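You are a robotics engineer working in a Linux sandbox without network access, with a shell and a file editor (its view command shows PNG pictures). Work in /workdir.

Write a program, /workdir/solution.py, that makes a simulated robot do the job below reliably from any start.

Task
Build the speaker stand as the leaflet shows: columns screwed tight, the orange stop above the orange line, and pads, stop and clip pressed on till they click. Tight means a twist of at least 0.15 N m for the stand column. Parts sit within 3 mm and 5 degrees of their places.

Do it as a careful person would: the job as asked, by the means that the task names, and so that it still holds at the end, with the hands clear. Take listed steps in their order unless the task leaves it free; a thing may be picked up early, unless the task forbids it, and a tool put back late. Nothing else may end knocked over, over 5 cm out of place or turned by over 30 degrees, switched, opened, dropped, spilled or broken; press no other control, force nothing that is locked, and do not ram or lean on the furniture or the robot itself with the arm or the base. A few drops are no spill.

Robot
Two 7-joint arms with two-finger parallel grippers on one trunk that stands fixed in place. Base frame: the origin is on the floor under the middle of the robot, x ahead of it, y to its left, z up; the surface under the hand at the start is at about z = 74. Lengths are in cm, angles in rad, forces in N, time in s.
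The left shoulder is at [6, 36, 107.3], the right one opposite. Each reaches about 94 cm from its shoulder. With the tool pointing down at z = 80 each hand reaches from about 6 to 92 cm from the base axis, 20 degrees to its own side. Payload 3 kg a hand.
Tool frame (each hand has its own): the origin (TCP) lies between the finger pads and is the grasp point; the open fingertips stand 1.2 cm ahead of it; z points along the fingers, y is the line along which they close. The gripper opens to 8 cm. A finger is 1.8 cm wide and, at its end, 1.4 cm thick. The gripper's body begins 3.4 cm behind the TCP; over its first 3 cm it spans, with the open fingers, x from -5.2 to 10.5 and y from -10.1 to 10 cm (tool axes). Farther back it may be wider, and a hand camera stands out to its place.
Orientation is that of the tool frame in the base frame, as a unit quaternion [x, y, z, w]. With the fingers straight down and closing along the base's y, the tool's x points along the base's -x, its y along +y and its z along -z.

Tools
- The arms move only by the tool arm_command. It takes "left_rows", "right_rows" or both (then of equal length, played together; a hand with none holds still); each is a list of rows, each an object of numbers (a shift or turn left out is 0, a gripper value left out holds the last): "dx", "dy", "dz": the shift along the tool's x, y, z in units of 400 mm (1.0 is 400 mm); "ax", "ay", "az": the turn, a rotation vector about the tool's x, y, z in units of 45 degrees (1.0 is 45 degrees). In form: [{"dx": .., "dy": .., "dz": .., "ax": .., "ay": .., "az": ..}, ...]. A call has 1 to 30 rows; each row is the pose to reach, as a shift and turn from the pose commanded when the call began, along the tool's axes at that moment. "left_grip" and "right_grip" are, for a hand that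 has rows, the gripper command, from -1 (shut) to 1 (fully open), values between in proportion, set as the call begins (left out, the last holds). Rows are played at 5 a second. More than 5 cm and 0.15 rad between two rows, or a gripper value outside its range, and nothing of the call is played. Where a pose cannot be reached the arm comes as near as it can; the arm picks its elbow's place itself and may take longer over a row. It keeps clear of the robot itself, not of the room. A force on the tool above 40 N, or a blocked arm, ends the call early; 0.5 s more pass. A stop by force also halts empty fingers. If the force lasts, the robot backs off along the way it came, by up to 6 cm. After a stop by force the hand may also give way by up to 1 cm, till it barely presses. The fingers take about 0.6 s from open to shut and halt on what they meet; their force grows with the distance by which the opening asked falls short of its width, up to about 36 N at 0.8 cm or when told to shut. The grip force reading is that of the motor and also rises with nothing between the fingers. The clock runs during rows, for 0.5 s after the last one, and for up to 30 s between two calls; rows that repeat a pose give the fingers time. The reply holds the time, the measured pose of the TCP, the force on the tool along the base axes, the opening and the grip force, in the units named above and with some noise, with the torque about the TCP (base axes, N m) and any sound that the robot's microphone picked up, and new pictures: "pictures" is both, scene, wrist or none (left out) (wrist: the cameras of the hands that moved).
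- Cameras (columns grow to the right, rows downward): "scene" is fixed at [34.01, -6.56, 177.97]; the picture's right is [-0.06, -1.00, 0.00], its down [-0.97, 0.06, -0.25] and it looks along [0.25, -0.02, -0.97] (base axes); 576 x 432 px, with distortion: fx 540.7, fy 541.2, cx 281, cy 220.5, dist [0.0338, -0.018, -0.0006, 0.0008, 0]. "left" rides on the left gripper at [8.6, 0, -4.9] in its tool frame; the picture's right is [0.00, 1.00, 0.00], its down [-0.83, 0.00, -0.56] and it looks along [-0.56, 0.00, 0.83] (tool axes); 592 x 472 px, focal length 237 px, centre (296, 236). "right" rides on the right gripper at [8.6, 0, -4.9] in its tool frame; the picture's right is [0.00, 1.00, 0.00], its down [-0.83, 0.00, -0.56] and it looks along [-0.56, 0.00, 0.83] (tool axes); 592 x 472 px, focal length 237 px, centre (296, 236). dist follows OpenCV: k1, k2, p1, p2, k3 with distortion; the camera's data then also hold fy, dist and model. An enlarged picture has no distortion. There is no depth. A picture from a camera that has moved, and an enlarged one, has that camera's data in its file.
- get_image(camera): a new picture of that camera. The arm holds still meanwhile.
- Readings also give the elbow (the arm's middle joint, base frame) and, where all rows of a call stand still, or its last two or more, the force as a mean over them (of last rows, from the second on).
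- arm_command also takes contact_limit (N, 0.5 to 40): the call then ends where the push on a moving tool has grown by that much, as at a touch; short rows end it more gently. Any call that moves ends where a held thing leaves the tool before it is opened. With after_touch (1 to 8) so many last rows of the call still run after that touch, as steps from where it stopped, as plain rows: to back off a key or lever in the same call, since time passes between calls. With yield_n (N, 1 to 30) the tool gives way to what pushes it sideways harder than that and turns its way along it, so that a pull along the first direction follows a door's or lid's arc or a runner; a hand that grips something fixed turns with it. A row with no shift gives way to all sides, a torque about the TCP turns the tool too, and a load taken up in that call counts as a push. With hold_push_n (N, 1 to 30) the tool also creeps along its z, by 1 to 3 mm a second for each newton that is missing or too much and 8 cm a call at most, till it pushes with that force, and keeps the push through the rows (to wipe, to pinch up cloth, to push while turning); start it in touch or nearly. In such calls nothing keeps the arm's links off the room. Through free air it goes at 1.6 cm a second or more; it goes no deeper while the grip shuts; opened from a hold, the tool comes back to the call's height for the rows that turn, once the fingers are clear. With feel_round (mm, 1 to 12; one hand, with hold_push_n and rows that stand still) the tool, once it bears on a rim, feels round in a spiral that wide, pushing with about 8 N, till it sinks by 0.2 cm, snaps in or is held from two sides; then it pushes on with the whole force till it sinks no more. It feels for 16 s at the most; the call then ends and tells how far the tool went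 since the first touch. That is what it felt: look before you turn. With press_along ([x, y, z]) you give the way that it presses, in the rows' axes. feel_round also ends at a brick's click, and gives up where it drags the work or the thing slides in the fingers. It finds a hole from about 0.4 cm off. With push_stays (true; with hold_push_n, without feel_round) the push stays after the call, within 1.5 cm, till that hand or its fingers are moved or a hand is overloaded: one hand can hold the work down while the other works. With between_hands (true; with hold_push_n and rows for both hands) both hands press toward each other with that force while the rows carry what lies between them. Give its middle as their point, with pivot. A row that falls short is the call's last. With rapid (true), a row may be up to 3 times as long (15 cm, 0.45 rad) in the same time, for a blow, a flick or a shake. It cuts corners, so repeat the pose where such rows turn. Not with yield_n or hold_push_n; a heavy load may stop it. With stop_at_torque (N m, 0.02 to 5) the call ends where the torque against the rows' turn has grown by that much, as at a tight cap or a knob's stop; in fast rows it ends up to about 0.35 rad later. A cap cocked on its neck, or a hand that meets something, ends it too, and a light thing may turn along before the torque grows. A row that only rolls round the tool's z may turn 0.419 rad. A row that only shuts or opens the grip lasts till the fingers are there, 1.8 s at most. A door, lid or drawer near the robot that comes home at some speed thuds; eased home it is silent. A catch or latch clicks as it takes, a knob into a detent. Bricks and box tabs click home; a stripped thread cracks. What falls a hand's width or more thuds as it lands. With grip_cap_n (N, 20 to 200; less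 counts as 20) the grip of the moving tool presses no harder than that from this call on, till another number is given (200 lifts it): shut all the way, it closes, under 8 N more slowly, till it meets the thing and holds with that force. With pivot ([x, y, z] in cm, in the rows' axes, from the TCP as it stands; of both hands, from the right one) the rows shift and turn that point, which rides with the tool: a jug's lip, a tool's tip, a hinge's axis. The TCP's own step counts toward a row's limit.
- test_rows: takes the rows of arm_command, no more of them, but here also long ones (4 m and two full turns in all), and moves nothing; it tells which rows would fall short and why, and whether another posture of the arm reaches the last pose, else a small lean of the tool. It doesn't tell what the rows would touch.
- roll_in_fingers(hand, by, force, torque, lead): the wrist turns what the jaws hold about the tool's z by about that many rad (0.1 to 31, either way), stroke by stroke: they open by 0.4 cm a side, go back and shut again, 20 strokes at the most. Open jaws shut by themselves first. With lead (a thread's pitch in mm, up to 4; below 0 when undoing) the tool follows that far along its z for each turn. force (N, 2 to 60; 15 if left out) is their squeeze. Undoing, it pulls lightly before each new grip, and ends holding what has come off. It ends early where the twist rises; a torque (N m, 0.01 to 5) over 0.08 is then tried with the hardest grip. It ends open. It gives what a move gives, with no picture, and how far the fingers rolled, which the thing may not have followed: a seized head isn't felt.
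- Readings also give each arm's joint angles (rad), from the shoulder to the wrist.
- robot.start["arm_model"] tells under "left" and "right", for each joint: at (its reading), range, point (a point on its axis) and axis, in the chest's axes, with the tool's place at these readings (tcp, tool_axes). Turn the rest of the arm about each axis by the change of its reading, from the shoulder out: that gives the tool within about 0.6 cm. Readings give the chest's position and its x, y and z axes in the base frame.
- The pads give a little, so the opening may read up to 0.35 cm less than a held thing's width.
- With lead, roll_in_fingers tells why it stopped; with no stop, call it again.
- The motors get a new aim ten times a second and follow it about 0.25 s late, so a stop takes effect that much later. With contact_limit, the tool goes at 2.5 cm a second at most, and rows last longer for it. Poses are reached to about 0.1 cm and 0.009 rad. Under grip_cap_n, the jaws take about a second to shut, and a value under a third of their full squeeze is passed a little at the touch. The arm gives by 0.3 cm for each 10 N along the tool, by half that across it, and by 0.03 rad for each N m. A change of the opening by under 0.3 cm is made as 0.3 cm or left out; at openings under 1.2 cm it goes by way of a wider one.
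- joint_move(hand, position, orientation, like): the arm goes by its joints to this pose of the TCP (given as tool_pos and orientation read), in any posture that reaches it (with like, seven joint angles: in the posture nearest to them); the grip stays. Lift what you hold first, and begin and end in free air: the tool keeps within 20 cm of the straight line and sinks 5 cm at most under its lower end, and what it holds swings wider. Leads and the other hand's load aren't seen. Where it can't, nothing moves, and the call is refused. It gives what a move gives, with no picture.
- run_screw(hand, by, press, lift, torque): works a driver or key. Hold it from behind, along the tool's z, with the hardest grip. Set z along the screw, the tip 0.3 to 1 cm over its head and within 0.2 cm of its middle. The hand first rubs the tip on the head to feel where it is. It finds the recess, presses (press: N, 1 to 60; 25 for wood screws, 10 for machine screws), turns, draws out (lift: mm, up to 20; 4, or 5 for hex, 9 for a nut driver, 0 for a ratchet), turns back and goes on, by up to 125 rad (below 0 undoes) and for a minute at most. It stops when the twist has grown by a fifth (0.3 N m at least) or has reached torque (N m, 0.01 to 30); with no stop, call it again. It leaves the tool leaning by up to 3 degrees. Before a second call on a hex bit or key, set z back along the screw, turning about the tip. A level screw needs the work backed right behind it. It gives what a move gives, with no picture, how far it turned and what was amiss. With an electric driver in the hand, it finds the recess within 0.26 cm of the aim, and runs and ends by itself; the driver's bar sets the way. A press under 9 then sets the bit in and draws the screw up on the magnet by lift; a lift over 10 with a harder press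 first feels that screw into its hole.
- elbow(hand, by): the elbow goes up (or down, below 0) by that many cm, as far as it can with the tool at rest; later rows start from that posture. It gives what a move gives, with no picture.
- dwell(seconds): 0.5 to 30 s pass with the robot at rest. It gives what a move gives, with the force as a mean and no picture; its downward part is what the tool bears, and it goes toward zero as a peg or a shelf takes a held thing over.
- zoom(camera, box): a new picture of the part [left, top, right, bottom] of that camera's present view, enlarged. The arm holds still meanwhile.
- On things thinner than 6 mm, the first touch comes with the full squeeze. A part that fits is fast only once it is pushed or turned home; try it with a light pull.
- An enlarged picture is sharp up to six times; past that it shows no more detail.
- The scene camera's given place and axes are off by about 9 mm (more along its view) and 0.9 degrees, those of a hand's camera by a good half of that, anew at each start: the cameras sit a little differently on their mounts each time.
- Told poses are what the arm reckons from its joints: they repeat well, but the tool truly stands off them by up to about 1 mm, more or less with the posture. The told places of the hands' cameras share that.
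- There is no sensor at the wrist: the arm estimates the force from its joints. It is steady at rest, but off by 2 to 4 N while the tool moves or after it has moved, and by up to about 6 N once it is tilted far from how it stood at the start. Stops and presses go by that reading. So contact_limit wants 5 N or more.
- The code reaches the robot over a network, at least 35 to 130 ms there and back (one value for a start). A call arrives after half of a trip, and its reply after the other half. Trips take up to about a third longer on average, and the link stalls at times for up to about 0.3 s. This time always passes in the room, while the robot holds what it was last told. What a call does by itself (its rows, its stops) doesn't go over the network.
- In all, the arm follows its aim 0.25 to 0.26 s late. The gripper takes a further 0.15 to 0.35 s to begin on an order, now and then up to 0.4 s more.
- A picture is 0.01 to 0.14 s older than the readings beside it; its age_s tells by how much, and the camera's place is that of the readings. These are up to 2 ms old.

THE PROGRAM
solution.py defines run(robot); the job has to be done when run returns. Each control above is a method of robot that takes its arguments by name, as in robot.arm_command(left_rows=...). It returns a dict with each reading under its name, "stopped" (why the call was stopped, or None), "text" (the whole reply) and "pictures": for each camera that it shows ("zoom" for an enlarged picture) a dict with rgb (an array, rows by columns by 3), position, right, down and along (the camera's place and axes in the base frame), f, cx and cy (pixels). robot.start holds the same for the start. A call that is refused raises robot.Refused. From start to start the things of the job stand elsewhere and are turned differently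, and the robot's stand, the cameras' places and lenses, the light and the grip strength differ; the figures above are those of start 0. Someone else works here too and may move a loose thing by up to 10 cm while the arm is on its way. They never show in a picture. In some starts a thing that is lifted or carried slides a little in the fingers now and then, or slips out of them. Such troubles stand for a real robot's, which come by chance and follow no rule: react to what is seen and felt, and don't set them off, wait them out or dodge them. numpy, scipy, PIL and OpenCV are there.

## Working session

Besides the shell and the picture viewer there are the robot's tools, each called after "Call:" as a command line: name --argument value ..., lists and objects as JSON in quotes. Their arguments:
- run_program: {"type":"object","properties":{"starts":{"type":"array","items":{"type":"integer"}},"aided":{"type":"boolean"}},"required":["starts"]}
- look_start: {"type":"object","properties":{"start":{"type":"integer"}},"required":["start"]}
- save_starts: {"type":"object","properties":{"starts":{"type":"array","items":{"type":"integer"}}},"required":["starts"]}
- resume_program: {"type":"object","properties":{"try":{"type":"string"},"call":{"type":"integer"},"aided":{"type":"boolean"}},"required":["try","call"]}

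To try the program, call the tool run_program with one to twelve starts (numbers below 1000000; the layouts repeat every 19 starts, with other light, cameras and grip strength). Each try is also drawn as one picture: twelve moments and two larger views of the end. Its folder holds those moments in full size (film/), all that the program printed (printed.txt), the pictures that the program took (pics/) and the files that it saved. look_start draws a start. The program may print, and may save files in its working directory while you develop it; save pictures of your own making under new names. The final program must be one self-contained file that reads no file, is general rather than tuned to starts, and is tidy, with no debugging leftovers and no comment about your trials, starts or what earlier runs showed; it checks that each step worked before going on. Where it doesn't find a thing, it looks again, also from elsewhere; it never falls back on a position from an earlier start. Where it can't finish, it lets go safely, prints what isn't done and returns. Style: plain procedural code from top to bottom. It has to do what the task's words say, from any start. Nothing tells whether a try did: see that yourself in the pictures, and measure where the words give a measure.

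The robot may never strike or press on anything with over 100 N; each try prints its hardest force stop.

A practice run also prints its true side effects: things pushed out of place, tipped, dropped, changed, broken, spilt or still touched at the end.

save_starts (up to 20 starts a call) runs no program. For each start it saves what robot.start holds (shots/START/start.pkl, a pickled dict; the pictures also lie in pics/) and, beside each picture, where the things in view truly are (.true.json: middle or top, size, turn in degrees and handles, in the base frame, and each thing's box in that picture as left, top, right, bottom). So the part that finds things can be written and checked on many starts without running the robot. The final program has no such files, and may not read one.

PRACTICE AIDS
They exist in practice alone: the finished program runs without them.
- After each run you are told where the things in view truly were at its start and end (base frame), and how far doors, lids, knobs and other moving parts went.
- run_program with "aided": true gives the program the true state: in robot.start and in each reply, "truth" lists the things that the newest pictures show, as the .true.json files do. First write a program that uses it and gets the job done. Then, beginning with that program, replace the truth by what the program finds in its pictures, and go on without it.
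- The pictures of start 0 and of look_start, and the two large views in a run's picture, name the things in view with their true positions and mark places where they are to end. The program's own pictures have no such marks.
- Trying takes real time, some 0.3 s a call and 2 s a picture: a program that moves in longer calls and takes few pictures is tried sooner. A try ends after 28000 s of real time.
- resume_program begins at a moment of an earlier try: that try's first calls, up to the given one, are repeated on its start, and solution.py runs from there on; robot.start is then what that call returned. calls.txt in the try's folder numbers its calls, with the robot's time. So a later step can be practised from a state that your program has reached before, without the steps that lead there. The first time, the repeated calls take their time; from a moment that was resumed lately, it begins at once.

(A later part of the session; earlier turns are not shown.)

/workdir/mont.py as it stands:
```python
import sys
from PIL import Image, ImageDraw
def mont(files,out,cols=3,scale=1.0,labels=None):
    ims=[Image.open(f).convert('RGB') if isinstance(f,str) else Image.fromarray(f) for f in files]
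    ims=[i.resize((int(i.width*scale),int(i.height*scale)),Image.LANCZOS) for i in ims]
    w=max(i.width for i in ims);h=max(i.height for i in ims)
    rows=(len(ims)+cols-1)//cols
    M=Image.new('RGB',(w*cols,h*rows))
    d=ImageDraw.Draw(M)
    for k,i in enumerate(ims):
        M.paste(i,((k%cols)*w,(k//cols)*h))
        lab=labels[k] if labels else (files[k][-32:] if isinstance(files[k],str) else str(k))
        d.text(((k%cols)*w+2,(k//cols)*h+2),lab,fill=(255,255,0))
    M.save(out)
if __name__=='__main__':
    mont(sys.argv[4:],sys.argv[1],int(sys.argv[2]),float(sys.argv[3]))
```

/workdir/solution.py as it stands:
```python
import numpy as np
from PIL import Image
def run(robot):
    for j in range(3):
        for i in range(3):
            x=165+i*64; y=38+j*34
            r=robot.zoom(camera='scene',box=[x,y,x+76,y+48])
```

View /workdir/pics/m1.png

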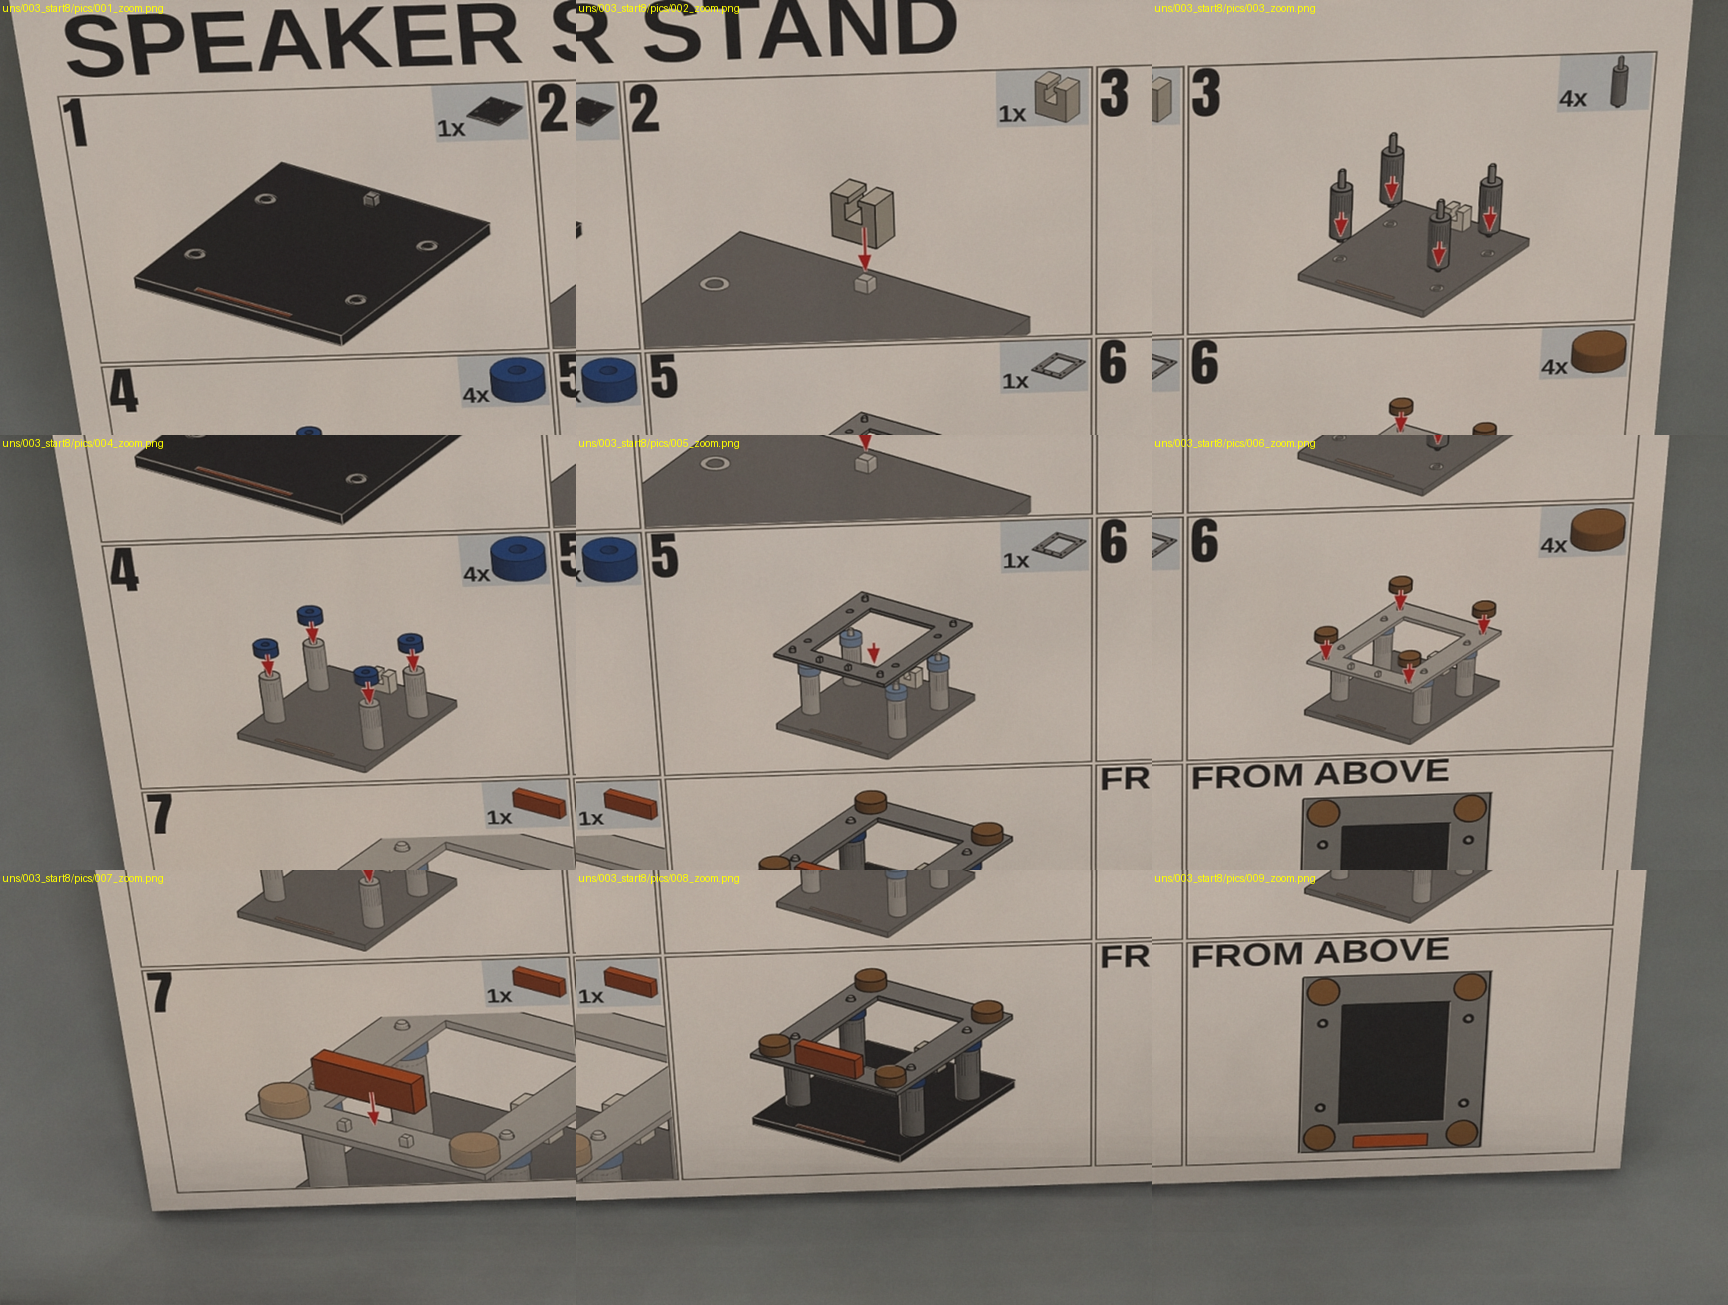

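View /workdir/runs/004_start13/pics/000_scene.png

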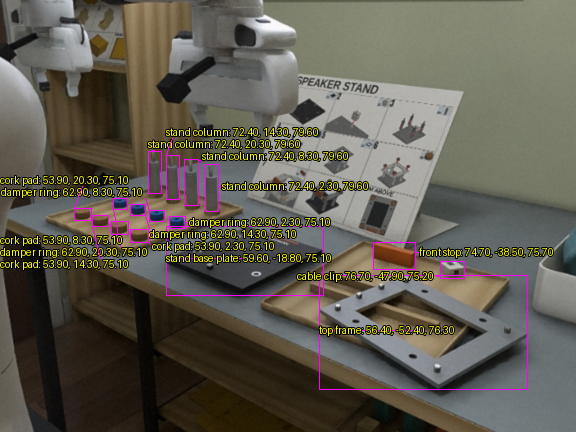

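```bash
cd /workdir; mkdir -p dev; cat > dev/lib0.py <<'EOF'
import numpy as np, cv2, pickle, time
from scipy.spatial.transform import Rotation as Rot
S={}
def note(r):
    S['r']=r
    return r
def pose(hand):
    r=S['r']
    return np.array(r[hand+'_tool_pos'],float), Rot.from_quat(r[hand+'_orientation']).as_matrix()
def down(yaw=0.0,tilt=0.0):
    R0=np.diag([-1.0,1.0,-1.0])
    return Rot.from_euler('z',yaw).as_matrix()@R0@Rot.from_euler('y',tilt).as_matrix()
def rows_to(hand,p,R,step=4.0,turn=0.13,n=None):
    p0,R0=pose(hand)
    d=R0.T@(np.asarray(p,float)-p0); w=Rot.from_matrix(R0.T@R).as_rotvec()
    if n is None: n=max(1,int(np.ceil(max(np.linalg.norm(d)/step,np.linalg.norm(w)/turn))))
    return [dict(zip(('dx','dy','dz','ax','ay','az'),map(float,np.r_[d/40*k/n,w/(np.pi/4)*k/n]))) for k in range(1,n+1)]
def go(robot,hand,p,R=None,grip=None,step=4.0,hold=0,**kw):
    if R is None: R=pose(hand)[1]
    while True:
        rows=rows_to(hand,p,R,step)
        rows+= [rows[-1]]*hold
        a={hand+'_rows':rows[:30]}
        if grip is not None: a[hand+'_grip']=grip
        r=note(robot.arm_command(**a,**kw))
        if len(rows)<=30 or r['stopped']: break
    if r['stopped']: print('STOP',r['stopped'])
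    return r
def brief(r,hand):
    return ' '.join(f"{k}={r[hand+'_'+k]}" for k in ('tool_pos','contact_force','ft_torque','opening','finger_force'))+f" t={r['clock']} stopped={r['stopped']}"
def extra(r):
    return [l for l in r['text'].split('\n') if not l.startswith(('left_','right_','chest','clock'))]
def things(r,name):
    return [t for t in r['truth'] if t['name']==name]
def project(pic,P):
    d=np.asarray(P,float)-pic['position']
    z=d@pic['along']
    return np.stack([pic['cx']+pic['f']*(d@pic['right'])/z,pic['cy']+pic['f']*(d@pic['down'])/z],-1)
def zoom_at(robot,hand,pic,P,w):
    u,v=project(pic,P); h=w*472/592
    u=np.clip(u,w/2,592-w/2); v=np.clip(v,h/2,472-h/2)
    return robot.zoom(camera=hand,box=[int(u-w/2),int(v-h/2),int(u+w/2),int(v+h/2)])
EOF
cat > dev/e1.py <<'EOF'
def run(robot):
    r=note(robot.start); T=r
    print({k:(v if k!='rgb' else v.shape) for k,v in r['pictures']['left'].items()})
    pl=np.array(things(T,'stand base plate')[0]['centre']); fr=np.array(things(T,'top frame')[0]['centre'])
    cl=np.array(things(T,'cable clip')[0]['centre']); st=np.array(things(T,'front stop')[0]['centre'])
    col=np.array(things(T,'stand column')[1]['centre']); rg=np.array(things(T,'damper ring')[1]['centre']); pd=np.array(things(T,'cork pad')[1]['centre'])
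    def view(hand,P,off,w,yaw=0,tilt=0):
        t=time.time()
        r=go(robot,hand,P+off,down(yaw,tilt),pictures='wrist'); print(brief(r,hand),extra(r),time.time()-t)
        t=time.time()
        z=zoom_at(robot,hand,r['pictures'][hand],P,w); print(time.time()-t)
    view('right',pl,[0,0,20],250)
    view('right',pl,[0,0,20],250,tilt=0.5)
    view('right',fr,[0,0,20],250)
    view('right',fr,[6,0,20],250,tilt=0.5)
    view('right',cl,[0,0,6],100)
    view('right',st,[0,0,6],180)
    view('left',col,[0,0,10],200)
    view('left',col,[-8,0,8],200,tilt=-0.3)
    view('left',rg,[-3,0,8],100)
    view('left',pd,[0,0,5],100)
EOF
cat dev/lib0.py dev/e1.py > solution.py
python3 - <<'EOF'
import pickle
for s in range(19):
    st=pickle.load(open(f'shots/{s}/start.pkl','rb'))
    print(s,[(c,[k for k in p if k not in('rgb','position','right','down','along','cx','cy','age_s')],p['f'],p['cx'],p['cy']) for c,p in st['pictures'].items()])
EOF
```

```text
0 [('scene', ['f', 'fy', 'dist', 'model'], 540.7, 281.0, 220.5), ('right', ['f'], 236.6, 296.0, 236.0), ('left', ['f'], 236.6, 296.0, 236.0)]
1 [('scene', ['f', 'fy', 'dist', 'model'], 587.3, 281.0, 220.5), ('right', ['f'], 236.6, 296.0, 236.0), ('left', ['f'], 236.6, 296.0, 236.0)]
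2 [('scene', ['f', 'fy', 'dist', 'model'], 523.9, 281.0, 220.5), ('right', ['f'], 236.6, 296.0, 236.0), ('left', ['f'], 236.6, 296.0, 236.0)]
3 [('scene', ['f', 'fy', 'dist', 'model'], 495.6, 281.0, 220.5), ('right', ['f'], 236.6, 296.0, 236.0), ('left', ['f'], 236.6, 296.0, 236.0)]
4 [('scene', ['f', 'fy', 'dist', 'model'], 516.9, 281.0, 220.5), ('right', ['f'], 236.6, 296.0, 236.0), ('left', ['f'], 236.6, 296.0, 236.0)]
5 [('scene', ['f', 'fy', 'dist', 'model'], 456.6, 281.0, 220.5), ('right', ['f'], 236.6, 296.0, 236.0), ('left', ['f'], 236.6, 296.0, 236.0)]
6 [('scene', ['f', 'fy', 'dist', 'model'], 587.3, 281.0, 220.5), ('right', ['f'], 236.6, 296.0, 236.0), ('left', ['f'], 236.6, 296.0, 236.0)]
7 [('scene', ['f', 'fy', 'dist', 'model'], 551.8, 281.0, 220.5), ('right', ['f'], 236.6, 296.0, 236.0), ('left', ['f'], 236.6, 296.0, 236.0)]
8 [('scene', ['f', 'fy', 'dist', 'model'], 587.3, 281.0, 220.5), ('right', ['f'], 236.6, 296.0, 236.0), ('left', ['f'], 236.6, 296.0, 236.0)]
9 [('scene', ['f', 'fy', 'dist', 'model'], 422.1, 281.0, 220.5), ('right', ['f'], 236.6, 296.0, 236.0), ('left', ['f'], 236.6, 296.0, 236.0)]
10 [('scene', ['f', 'fy', 'dist', 'model'], 587.3, 281.0, 220.5), ('right', ['f'], 236.6, 296.0, 236.0), ('left', ['f'], 236.6, 296.0, 236.0)]
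11 [('scene', ['f', 'fy', 'dist', 'model'], 499.0, 281.0, 220.5), ('right', ['f'], 236.6, 296.0, 236.0), ('left', ['f'], 236.6, 296.0, 236.0)]
12 [('scene', ['f', 'fy', 'dist', 'model'], 534.5, 281.0, 220.5), ('right', ['f'], 236.6, 296.0, 236.0), ('left', ['f'], 236.6, 296.0, 236.0)]
13 [('scene', ['f', 'fy', 'dist', 'model'], 587.3, 281.0, 220.5), ('right', ['f'], 236.6, 296.0, 236.0), ('left', ['f'], 236.6, 296.0, 236.0)]
14 [('scene', ['f', 'fy', 'dist', 'model'], 587.3, 281.0, 220.5), ('right', ['f'], 236.6, 296.0, 236.0), ('left', ['f'], 236.6, 296.0, 236.0)]
15 [('scene', ['f', 'fy', 'dist', 'model'], 504.5, 281.0, 220.5), ('right', ['f'], 236.6, 296.0, 236.0), ('left', ['f'], 236.6, 296.0, 236.0)]
16 [('scene', ['f', 'fy', 'dist', 'model'], 405.9, 281.0, 220.5), ('right', ['f'], 236.6, 296.0, 236.0), ('left', ['f'], 236.6, 296.0, 236.0)]
17 [('scene', ['f', 'fy', 'dist', 'model'], 447.4, 281.0, 220.5), ('right', ['f'], 236.6, 296.0, 236.0), ('left', ['f'], 236.6, 296.0, 236.0)]
18 [('scene', ['f', 'fy', 'dist', 'model'], 441.4, 281.0, 220.5), ('right', ['f'], 236.6, 296.0, 236.0), ('left', ['f'], 236.6, 296.0, 236.0)]
```

Call:
run_program --starts '[7]' --aided true

```text
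start 7: the program ran to its end; ended at 15 s after 20 calls; force stops 0; side effects: none; picture: runs/005_start7/film.png
truly, at the start (base frame, cm): stand base plate middle [56.3, -12.4, 75.1], turned 72.0 degrees; top frame middle [51.0, -39.5, 76.5], turned -90.0 degrees; damper ring middle [51.7, 25.4, 75.1], turned -88.0 degrees; damper ring middle [51.9, 19.4, 75.1], turned -88.0 degrees; damper ring middle [52.1, 13.4, 75.1], turned -88.0 degrees; damper ring middle [52.3, 7.4, 75.1], turned -88.0 degrees; stand column middle [61.2, 25.7, 79.6], turned -88.0 degrees; cork pad middle [42.8, 25.1, 75.1], turned -88.0 degrees; stand column middle [61.4, 19.7, 79.6], turned -88.0 degrees; cork pad middle [42.9, 19.1, 75.1], turned -88.0 degrees; stand column middle [61.6, 13.7, 79.6], turned -88.0 degrees; cork pad middle [43.1, 13.1, 75.1], turned -88.0 degrees; stand column middle [61.8, 7.7, 79.6], turned -88.0 degrees; cork pad middle [43.3, 7.1, 75.1], turned -88.0 degrees; front stop middle [65.7, -34.5, 75.7], turned -90.0 degrees; cable clip middle [67.5, -43.8, 75.2], turned -12.0 degrees
truly, at the end (base frame, cm): stand base plate middle [56.3, -12.4, 75.1], turned 72.0 degrees; top frame middle [51.0, -39.5, 76.5], turned -90.0 degrees; damper ring middle [51.7, 25.4, 75.1], turned -88.0 degrees; damper ring middle [51.9, 19.4, 75.1], turned -88.0 degrees; damper ring middle [52.1, 13.4, 75.1], turned -88.0 degrees; damper ring middle [52.3, 7.4, 75.1], turned -88.0 degrees; stand column middle [61.2, 25.7, 79.6], turned -88.0 degrees; cork pad middle [42.8, 25.1, 75.1], turned -88.0 degrees; stand column middle [61.4, 19.7, 79.6], turned -88.0 degrees; cork pad middle [42.9, 19.1, 75.1], turned -88.0 degrees; stand column middle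 [61.6, 13.7, 79.6], turned -88.0 degrees; cork pad middle [43.1, 13.1, 75.1], turned -88.0 degrees; stand column middle [61.8, 7.7, 79.6], turned -88.0 degrees; cork pad middle [43.3, 7.1, 75.1], turned -88.0 degrees; front stop middle [65.7, -34.5, 75.7], turned -90.0 degrees; cable clip middle [65.0, -48.6, 75.2], turned -10.0 degrees
72, 592, 3)}
tool_pos=[56.28, -12.43, 95.11] contact_force=[-2.6, -1.9, -1.6] ft_torque=[0.09, -0.16, -0.01] opening=8.01 finger_force=0.0 t=1.6 stopped=None ["right joints allow a turn about the tool's z of: [1.571, -4.189]"] 1.3675181865692139
0.4024655818939209
tool_pos=[56.31, -12.39, 95.13] contact_force=[-2.8, -1.6, -1.0] ft_torque=[0.29, -0.2, 0.07] opening=8.01 finger_force=0.0 t=3.1 stopped=None ["right joints allow a turn about the tool's z of: [1.745, -4.712]"] 1.3921003341674805
0.40569210052490234
tool_pos=[50.94, -39.47, 96.62] contact_force=[-2.2, -0.5, 0.5] ft_torque=[0.06, -0.02, 0.02] opening=8.01 finger_force=0.0 t=5.2 stopped=None ["right joints allow a turn about the tool's z of: [2.094, -3.665]"] 1.7160472869873047
0.4881119728088379
tool_pos=[56.96, -39.53, 96.47] contact_force=[-3.9, -1.5, -0.7] ft_torque=[0.15, -0.33, -0.11] opening=8.01 finger_force=0.0 t=6.5 stopped=None ["right joints allow a turn about the tool's z of: [2.094, -3.665]"] 1.243161678314209
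0.36359333992004395
tool_pos=[67.55, -43.81, 81.33] contact_force=[-1.5, -0.7, 2.3] ft_torque=[0.0, 0.06, 0.13] opening=8.01 finger_force=0.2 t=8.2 stopped=None ["right joints allow a turn about the tool's z of: [2.793, -4.014]"] 1.6943583488464355
0.3974595069885254
tool_pos=[65.67, -34.59, 81.56] contact_force=[-2.0, -2.6, 0.0] ft_torque=[0.41, -0.27, 0.31] opening=8.01 finger_force=0.0 t=9.4 stopped=None ["right joints allow a turn about the tool's z of: [2.618, -4.363]"] 1.0428268909454346
0.3288760185241699
tool_pos=[61.4, 19.74, 89.66] contact_force=[-1.0, -0.4, 0.8] ft_torque=[0.13, 0.0, -0.11] opening=8.01 finger_force=0.1 t=11.0 stopped=None ["left joints allow a turn about the tool's z of: [4.538, -1.92]"] 1.2805874347686768
0.4262714385986328
tool_pos=[53.4, 19.78, 87.54] contact_force=[0.8, 0.1, 0.0] ft_torque=[0.12, 0.21, 0.01] opening=8.01 finger_force=0.1 t=12.2 stopped=None ["left joints allow a turn about the tool's z of: [4.712, -2.618]"] 1.0182428359985352
0.36759257316589355
tool_pos=[48.9, 19.28, 83.08] contact_force=[1.1, 0.4, 1.1] ft_torque=[0.17, 0.18, 0.18] opening=8.01 finger_force=0.1 t=13.4 stopped=None ["left joints allow a turn about the tool's z of: [4.712, -2.443]"] 1.0406341552734375
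0.34649229049682617
tool_pos=[42.82, 19.18, 80.13] contact_force=[1.3, 1.0, 0.6] ft_torque=[0.02, 0.19, 0.15] opening=8.01 finger_force=0.1 t=14.4 stopped=None ["left joints allow a turn about the tool's z of: [4.887, -2.443]"] 0.9589571952819824
0.3240244388580322
```

```bash
cd /workdir; head -c 900 runs/005_start7/printed.txt; ls runs/005_start7/pics | tr '\n' ' '; python3 mont.py pics/m1.png 3 1 $(ls runs/005_start7/pics/*_zoom.png | head -9); python3 mont.py pics/m2.png 4 0.7 $(ls runs/005_start7/pics/*_{right,left}.png | grep -v 000_)
```

```text
{'position': array([ 48.52,  20.7 , 111.32]), 'right': array([3.e-04, 1.e+00, 6.e-04]), 'down': array([ 8.267e-01, -7.000e-04,  5.626e-01]), 'along': array([ 5.626e-01,  3.000e-04, -8.267e-01]), 'f': 236.6, 'cx': 296.0, 'cy': 236.0, 'age_s': 0.082, 'rgb': (472, 592, 3)}
tool_pos=[56.28, -12.43, 95.11] contact_force=[-2.6, -1.9, -1.6] ft_torque=[0.09, -0.16, -0.01] opening=8.01 finger_force=0.0 t=1.6 stopped=None ["right joints allow a turn about the tool's z of: [1.571, -4.189]"] 1.3675181865692139
0.4024655818939209
tool_pos=[56.31, -12.39, 95.13] contact_force=[-2.8, -1.6, -1.0] ft_torque=[0.29, -0.2, 0.07] opening=8.01 finger_force=0.0 t=3.1 stopped=None ["right joints allow a turn about the tool's z of: [1.745, -4.712]"] 1.3921003341674805
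0.40569210052490234
tool_pos=[50.94, -39.47, 96.62] contact_force=[-2.2, -0.5, 0.5] ft_torque=[0.06, -0.02, 0.02] opening=8.01 finger_force=0.0 t=000_left.json 000_left.png 000_right.json 000_right.png 000_scene.json 000_scene.png 001_right.json 001_right.png 002_zoom.json 002_zoom.png 003_right.json 003_right.png 004_zoom.json 004_zoom.png 005_right.json 005_right.png 007_zoom.json 007_zoom.png 008_right.json 008_right.png 009_zoom.json 009_zoom.png 010_right.json 010_right.png 011_zoom.json 011_zoom.png 012_right.json 012_right.png 013_zoom.json 013_zoom.png 014_left.json 014_left.png 016_zoom.json 016_zoom.png 017_left.json 017_left.png 018_zoom.json 018_zoom.png 019_left.json 019_left.png 020_zoom.json 020_zoom.png 021_left.json 021_left.png 022_zoom.json 022_zoom.png 
```

View /workdir/pics/m1.png

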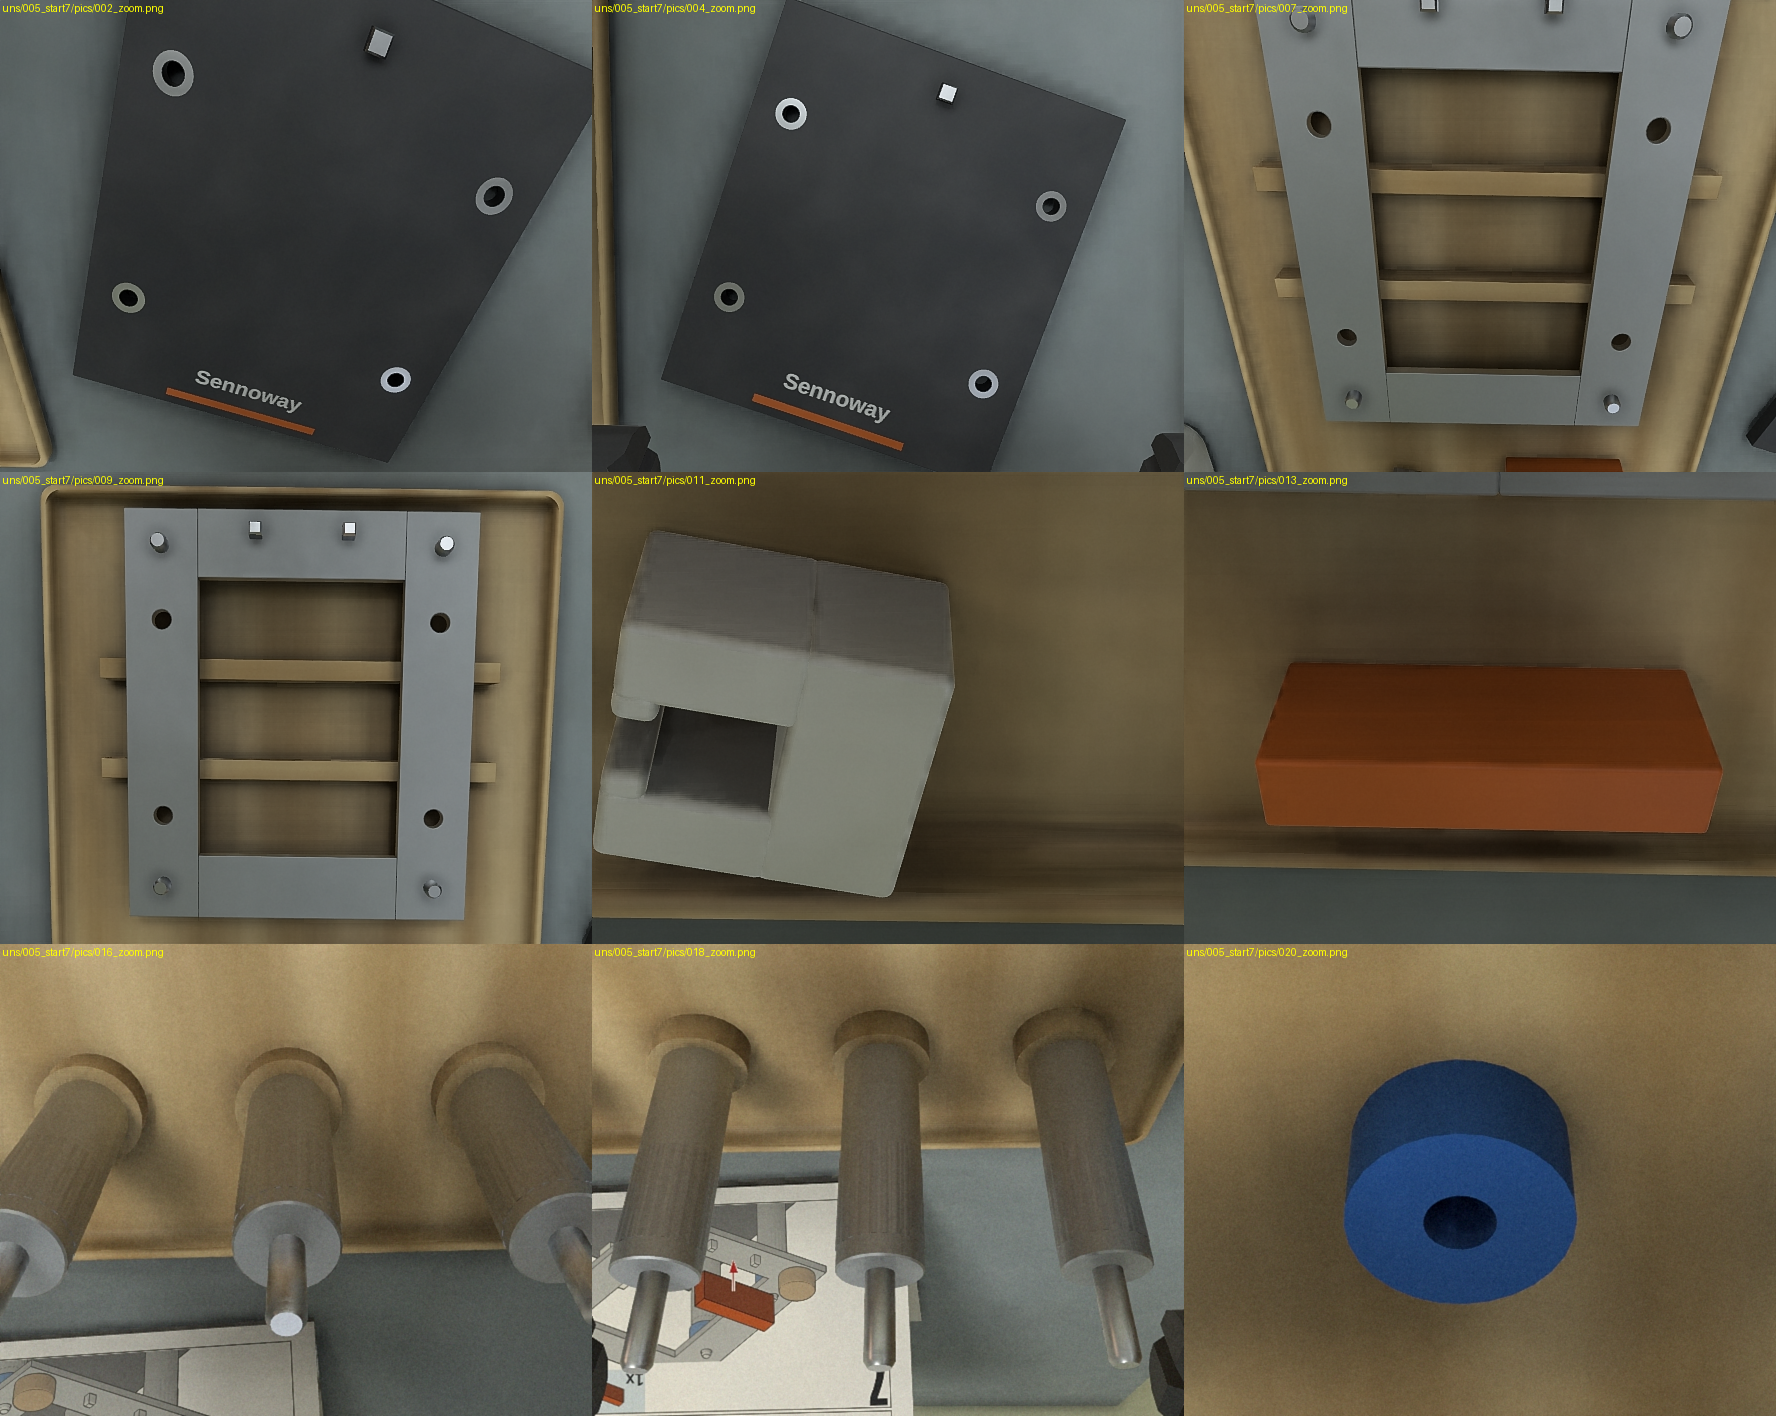

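View /workdir/pics/m2.png

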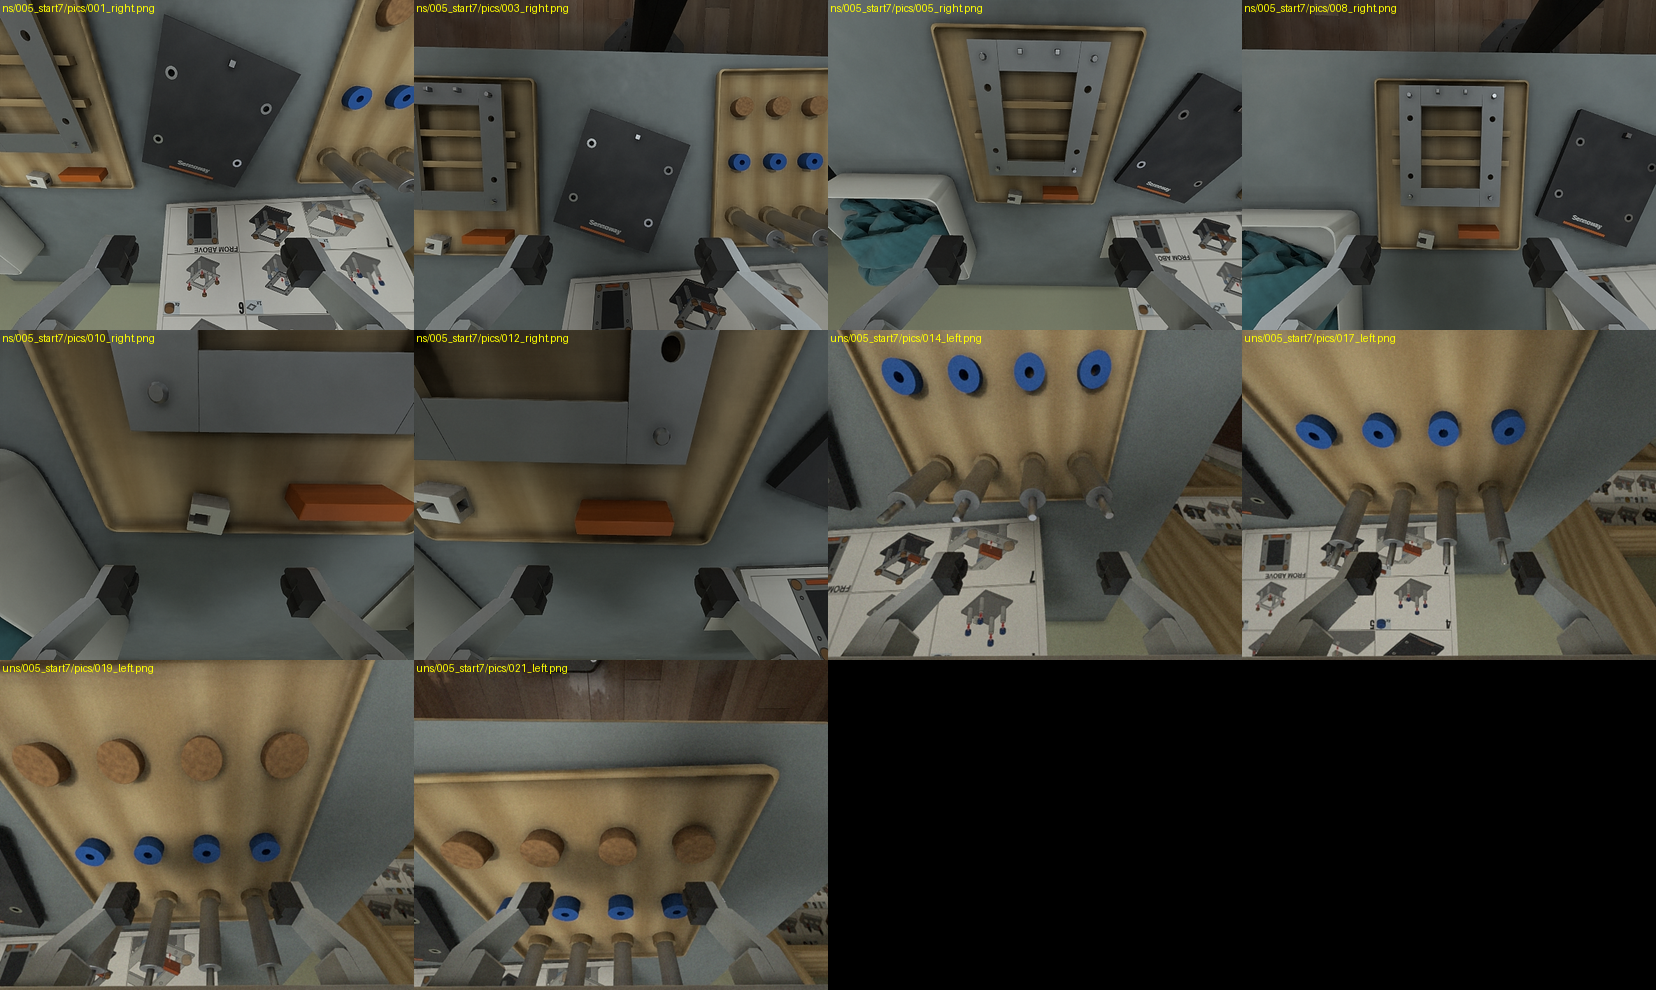

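```bash
cd /workdir; cat > dev/off.py <<'EOF'
import numpy as np, cv2, json, glob, pickle
from PIL import Image
def load(path):
    d=json.load(open(path[:-4]+'.json'))
    p={k:(np.array(v,float) if isinstance(v,list) else v) for k,v in d.items()}
    p['rgb']=np.array(Image.open(path).convert('RGB'))
    return p
def proj(pic,P):
    d=np.asarray(P,float)-pic['position']; z=d@pic['along']
    return np.stack([pic['cx']+pic['f']*(d@pic['right'])/z,pic['cy']+pic['f']*(d@pic['down'])/z],-1)
def ray(pic,uv):
    uv=np.asarray(uv,float)
    return pic['along']+np.multiply.outer((uv[...,0]-pic['cx'])/pic['f'],pic['right'])+np.multiply.outer((uv[...,1]-pic['cy'])/pic['f'],pic['down'])
def onz(pic,uv,z):
    d=ray(pic,uv); return pic['position']+d*((z-pic['position'][2])/d[...,2])[...,None]
EOF
cat runs/005_start7/pics/004_zoom.json; echo; cat runs/005_start7/pics/003_right.json; echo
python3 - <<'EOF'
import sys; sys.path.insert(0,'dev')
from off import *
def rect(pic,corners,size,ppc=40,m=1):
    w,h=size
    dst=np.float32([[m,m],[m+w,m],[m+w,m+h],[m,m+h]])*ppc
    H=cv2.getPerspectiveTransform(np.float32(corners),dst)
    return H
p=load('runs/005_start7/pics/009_zoom.png')
c=[(124.5,36),(480.5,40.5),(463.5,447.5),(129.5,443.5)]
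print(onz(p,c,76.5))
H=rect(p,c,(17,20),1,0)
pts={'holes':[(161.5,147),(440,150.5),(163,343),(433,346.5)],'inner':[(198,104),(405,107),(396,385),(199,383)],'studtop':[(157,68),(446.5,71.5),(162,413),(434,418)],'pegtop':[(255,55),(349.5,56)]}
for k,v in pts.items():
    print(k,cv2.perspectiveTransform(np.float32([v]),H)[0]-[8.5,10])
for k in ('studtop','pegtop'): print(k,onz(p,pts[k],77.2))
p=load('runs/005_start7/pics/004_zoom.png')
P=onz(p,[(199,114),(459,206),(391,384),(137.5,297),(534,120),(69.5,379),(160,401),(163,394),(309,451),(311,444)],75.2)
print(P); print([np.linalg.norm(P[i]-P[j]) for i,j in((0,1),(1,2),(2,3),(3,0),(4,5))])
c=P[:4].mean(0); ey=(P[1]-P[0]+P[2]-P[3]); ey/=np.linalg.norm(ey); ex=np.array([ey[1],-ey[0],0])
print(np.c_[(P-c)@ex,(P-c)@ey]); Q=onz(p,[(356,93)],76.2); print((Q-c)@ex,(Q-c)@ey)
EOF
```

```text
{"position": [50.99, -12.56, 103.51], "right": [-0.003, 1.0, 0.0071], "down": [0.9953, 0.0023, 0.0965], "along": [0.0965, 0.0074, -0.9953], "f": 560.2, "cx": 298.4, "cy": 187.5, "age_s": 0.077}
{"position": [51.0, -12.56, 103.51], "right": [-0.0031, 1.0, 0.0071], "down": [0.9953, 0.0024, 0.0963], "along": [0.0963, 0.0075, -0.9953], "f": 236.6, "cx": 296.0, "cy": 236.0, "age_s": 0.083}
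[[ 41.27047189 -47.82244801  76.5       ]
 [ 41.52809482 -30.54852949  76.5       ]
 [ 61.87969296 -30.82333636  76.5       ]
 [ 61.62305622 -48.21410401  76.5       ]]
holes [[-6.76978803 -4.82256317]
 [ 6.75618553 -4.82114124]
 [-6.76112819  4.80516052]
 [ 6.76120281  4.81641388]]
inner [[-4.99540544 -6.8790772 ]
 [ 4.99162579 -6.85998011]
 [ 4.96699429  6.80269814]
 [-4.96091461  6.82214737]]
studtop [[-6.95997322 -8.53815222]
 [ 6.93075371 -8.54487431]
 [-6.83565187  8.39177132]
 [ 6.94313431  8.48139954]]
pegtop [[-2.26429605 -9.19868809]
 [ 2.26005173 -9.20757288]]
studtop [[ 42.99209145 -46.12059972  77.2       ]
 [ 43.19070347 -32.34806974  77.2       ]
 [ 59.79550867 -46.31120112  77.2       ]
 [ 60.08789503 -32.57283744  77.2       ]]
pegtop [[ 42.40983186 -41.45340682  77.2       ]
 [ 42.46792726 -36.96844712  77.2       ]]
[[ 50.04876033 -17.33822051  75.2       ]
 [ 54.66453984  -4.14889353  75.2       ]
 [ 64.11270348  -7.44489116  75.2       ]
 [ 59.43571911 -20.64291452  75.2       ]
 [ 50.29382508  -0.49971848  75.2       ]
 [ 63.83553963 -24.30437677  75.2       ]
 [ 65.03962037 -19.59943732  75.2       ]
 [ 64.65587694 -19.43404701  75.2       ]
 [ 67.81906974 -11.74317764  75.2       ]
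 [ 67.42761564 -11.63876353  75.2       ]]
[np.float64(13.9736812132389), np.float64(10.006567679380801), np.float64(14.002214226924238), np.float64(9.95168316186074), np.float64(27.386854305429424)]
[[ -4.97584155  -6.99447288]
 [ -5.00326201   6.97918143]
 [  5.00326201   7.00873942]
 [  4.97584155  -6.99344796]
 [-10.33795418   8.96932853]
 [ 10.34206828  -8.98551649]
 [  9.91493579  -4.14776666]
 [  9.49804376  -4.1192358 ]
 [  9.92694394   4.18566066]
 [  9.52303358   4.15411634]]
[-8.48815278] [-0.01956688]
```

```bash
cd /workdir; cat >> dev/lib0.py <<'EOF'
def Rz(a): return Rot.from_euler('z',a).as_matrix()
def tr(r,*names):
    for t in r.get('truth',[]):
        if t['name'] in names: print('   T',t['name'],t['centre'],t['yaw'],t['tilt'],t['foot_top_z'],{k:v for k,v in t.items() if k not in('name','centre','yaw','tilt','foot_top_z','size','box')})
def say(r,hand,lab=''):
    print(lab,brief(r,hand),[e for e in extra(r) if 'joints allow' not in e])
    return r
def still(robot,hand,n,**kw):
    return note(robot.arm_command(**{hand+'_rows':[{}]*n},**kw))
def grip(robot,hand,g,**kw):
    return note(robot.arm_command(**{hand+'_rows':[{}],hand+'_grip':g},**kw))
def exact(robot,hand,p,R,**kw):
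    go(robot,hand,p,R)
    return go(robot,hand,p,R,**kw)
EOF
cat > dev/e2.py <<'EOF'
def run(robot):
    r=note(robot.start); T=r
    t=things(T,'stand base plate')[0]; pl=np.array(t['centre']); pl[2]=0; Rp=Rz(np.radians(t['yaw']))
    holes=[pl+Rp@[a*6.76,b*4.82,0] for a in(1,-1) for b in (1,-1)]
    holes.sort(key=lambda h:np.hypot(h[0]-6,h[1]-36))
    cols=sorted([np.array(t['centre']) for t in things(T,'stand column')],key=lambda c:c[1])
    H='left'; R=down()
    go(robot,'right',[45,-45,105],down())
    c=cols[0].copy(); c[2]=0
    go(robot,H,c+[0,0,92],R,grip=0.2)
    say(exact(robot,H,c+[0,0,81.6],R),H,'at col')
    say(grip(robot,H,-1,pictures='both'),H,'grip'); tr(S['r'],'stand column')
    say(go(robot,H,c+[0,0,86],R,step=1.5,pictures='wrist'),H,'lift'); tr(S['r'],'stand column')
    h=holes[0]
    go(robot,H,c+[0,0,93],R)
    go(robot,H,h+[0,0,93],R)
    r=say(exact(robot,H,h+[0,0,83.2],R,pictures='both'),H,'over'); tr(S['r'],'stand column','stand base plate'); print(h)
    zoom_at(robot,H,r['pictures'][H],h+[0,0,79],220)
    r=say(go(robot,H,h+[0,0,81],R,contact_limit=6,pictures='wrist'),H,'touch'); tr(S['r'],'stand column','stand base plate')
    r=say(still(robot,H,5,hold_push_n=8,feel_round=4,pictures='wrist'),H,'feel'); tr(S['r'],'stand column','stand base plate')
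    for k in range(3):
        r=say(note(robot.roll_in_fingers(hand=H,by=31,force=15,torque=0.2,lead=1.25)),H,'roll')
        r=robot.get_image(camera=H); tr(r,'stand column','stand base plate')
        if 'twist' in S['r']['text']: break
EOF
cat dev/lib0.py dev/e2.py > solution.py
```

```text
(no output)
```

Call:
run_program --starts '[7]' --aided true

```text
start 7: the program ran to its end; ended at 127 s after 17 calls; force stops 0; side effects: none; picture: runs/006_start7/film.png
truly, at the start (base frame, cm): stand base plate middle [56.3, -12.4, 75.1], turned 72.0 degrees; top frame middle [51.0, -39.5, 76.5], turned -90.0 degrees; damper ring middle [51.7, 25.4, 75.1], turned -88.0 degrees; damper ring middle [51.9, 19.4, 75.1], turned -88.0 degrees; damper ring middle [52.1, 13.4, 75.1], turned -88.0 degrees; damper ring middle [52.3, 7.4, 75.1], turned -88.0 degrees; stand column middle [61.2, 25.7, 79.6], turned -88.0 degrees; cork pad middle [42.8, 25.1, 75.1], turned -88.0 degrees; stand column middle [61.4, 19.7, 79.6], turned -88.0 degrees; cork pad middle [42.9, 19.1, 75.1], turned -88.0 degrees; stand column middle [61.6, 13.7, 79.6], turned -88.0 degrees; cork pad middle [43.1, 13.1, 75.1], turned -88.0 degrees; stand column middle [61.8, 7.7, 79.6], turned -88.0 degrees; cork pad middle [43.3, 7.1, 75.1], turned -88.0 degrees; front stop middle [65.7, -34.5, 75.7], turned -90.0 degrees; cable clip middle [67.5, -43.8, 75.2], turned -12.0 degrees
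truly, at the end (base frame, cm): stand base plate middle [56.3, -12.4, 75.1], turned 72.0 degrees; top frame middle [51.0, -39.5, 76.5], turned -90.0 degrees; damper ring middle [51.7, 25.4, 75.1], turned -88.0 degrees; damper ring middle [51.9, 19.4, 75.1], turned -88.0 degrees; damper ring middle [52.3, 7.4, 75.1], turned -88.0 degrees; stand column middle [61.2, 25.7, 79.6], turned -88.0 degrees; stand column middle [61.4, 19.7, 79.6], turned -88.0 degrees; stand column middle [61.6, 13.7, 79.6], turned -88.0 degrees; stand column middle [53.9, -4.5, 79.7], turned -88.0 degrees; cork pad middle [43.3, 7.1, 75.1], turned -88.0 degrees; front stop middle [65.7, -34.5, 75.7], turned -90.0 degrees; cable clip middle [67.5, -43.8, 75.2], turned -12.0 degrees; column tray middle [52.0, 16.4, 74.7], turned -88.0 degrees; speaker stand leaflet middle [82.0, 0.6, 87.3], turned -85.0 degrees; frame tray middle [54.5, -39.5, 74.9], turned -90.0 degrees
d in row 1 (left hand): the force on the tool changed by as much as was asked; the commanded pose now lies on the row's line, as far along as the tool got ["stopped in row 1 (left hand): the force on the tool changed by as much as was asked; the commanded pose now lies on the row's line, as far along as the tool got"]
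   T stand base plate [56.3, -12.4, 75.1] 72.0 0 [74.0, 76.2] {}
   T stand column [61.2, 25.7, 79.6] -88.0 0 [74.5, 84.8] {}
   T stand column [61.4, 19.7, 79.6] -88.0 0 [74.5, 84.8] {}
   T stand column [61.6, 13.7, 79.6] -88.0 0 [74.5, 84.8] {}
   T stand column [53.9, -4.5, 80.2] -88.0 0 [75.0, 85.3] {}
feel tool_pos=[53.77, -4.47, 82.08] contact_force=[0.3, -0.6, 0.3] ft_torque=[0.08, 0.01, 0.06] opening=2.4 finger_force=37.3 t=24.5 stopped=stopped in row 5 (left hand): it sank and bears again, or is held from two sides; the commanded pose is now the measured one ['the left tool went since the first touch: [-0.04, 0.03, 0.0]', 'stopped in row 5 (left hand): it sank and bears again, or is held from two sides; the commanded pose is now the measured one']
   T stand base plate [56.3, -12.4, 75.1] 72.0 0 [74.0, 76.2] {}
   T stand column [61.2, 25.7, 79.6] -88.0 0 [74.5, 84.8] {}
   T stand column [61.4, 19.7, 79.6] -88.0 0 [74.5, 84.8] {}
   T stand column [61.6, 13.7, 79.6] -88.0 0 [74.5, 84.8] {}
   T stand column [53.9, -4.5, 80.2] -88.0 0 [75.0, 85.3] {}
roll tool_pos=[53.88, -4.49, 81.77] contact_force=[-0.1, 0.0, 0.0] ft_torque=[0.03, 0.12, 0.01] opening=3.81 finger_force=0.0 t=91.0 stopped=None ['fingers rolled: 20.246', 'strokes: 7']
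   T stand base plate [56.3, -12.4, 75.1] 72.0 0 [74.0, 76.2] {}
   T stand column [61.2, 25.7, 79.6] -88.0 0 [74.5, 84.8] {}
   T stand column [61.4, 19.7, 79.6] -88.0 0 [74.5, 84.8] {}
   T stand column [61.6, 13.7, 79.6] -88.0 0 [74.5, 84.8] {}
   T stand column [53.9, -4.5, 79.8] -168.0 0 [74.6, 84.9] {}
roll tool_pos=[53.88, -4.47, 81.71] contact_force=[1.5, -0.4, 0.9] ft_torque=[0.1, 0.21, 0.01] opening=3.76 finger_force=0.2 t=126.8 stopped=the twist at the wrist rose to the torque asked for ['fingers rolled: 4.555', 'strokes: 4', 'stopped: the twist at the wrist rose to the torque asked for']
   T stand base plate [56.3, -12.4, 75.1] 72.0 0 [74.0, 76.2] {}
   T stand column [61.2, 25.7, 79.6] -88.0 0 [74.5, 84.8] {}
   T stand column [61.4, 19.7, 79.6] -88.0 0 [74.5, 84.8] {}
   T stand column [61.6, 13.7, 79.6] -88.0 0 [74.5, 84.8] {}
   T stand column [53.9, -4.5, 79.7] -88.0 0 [74.5, 84.8] {}
```

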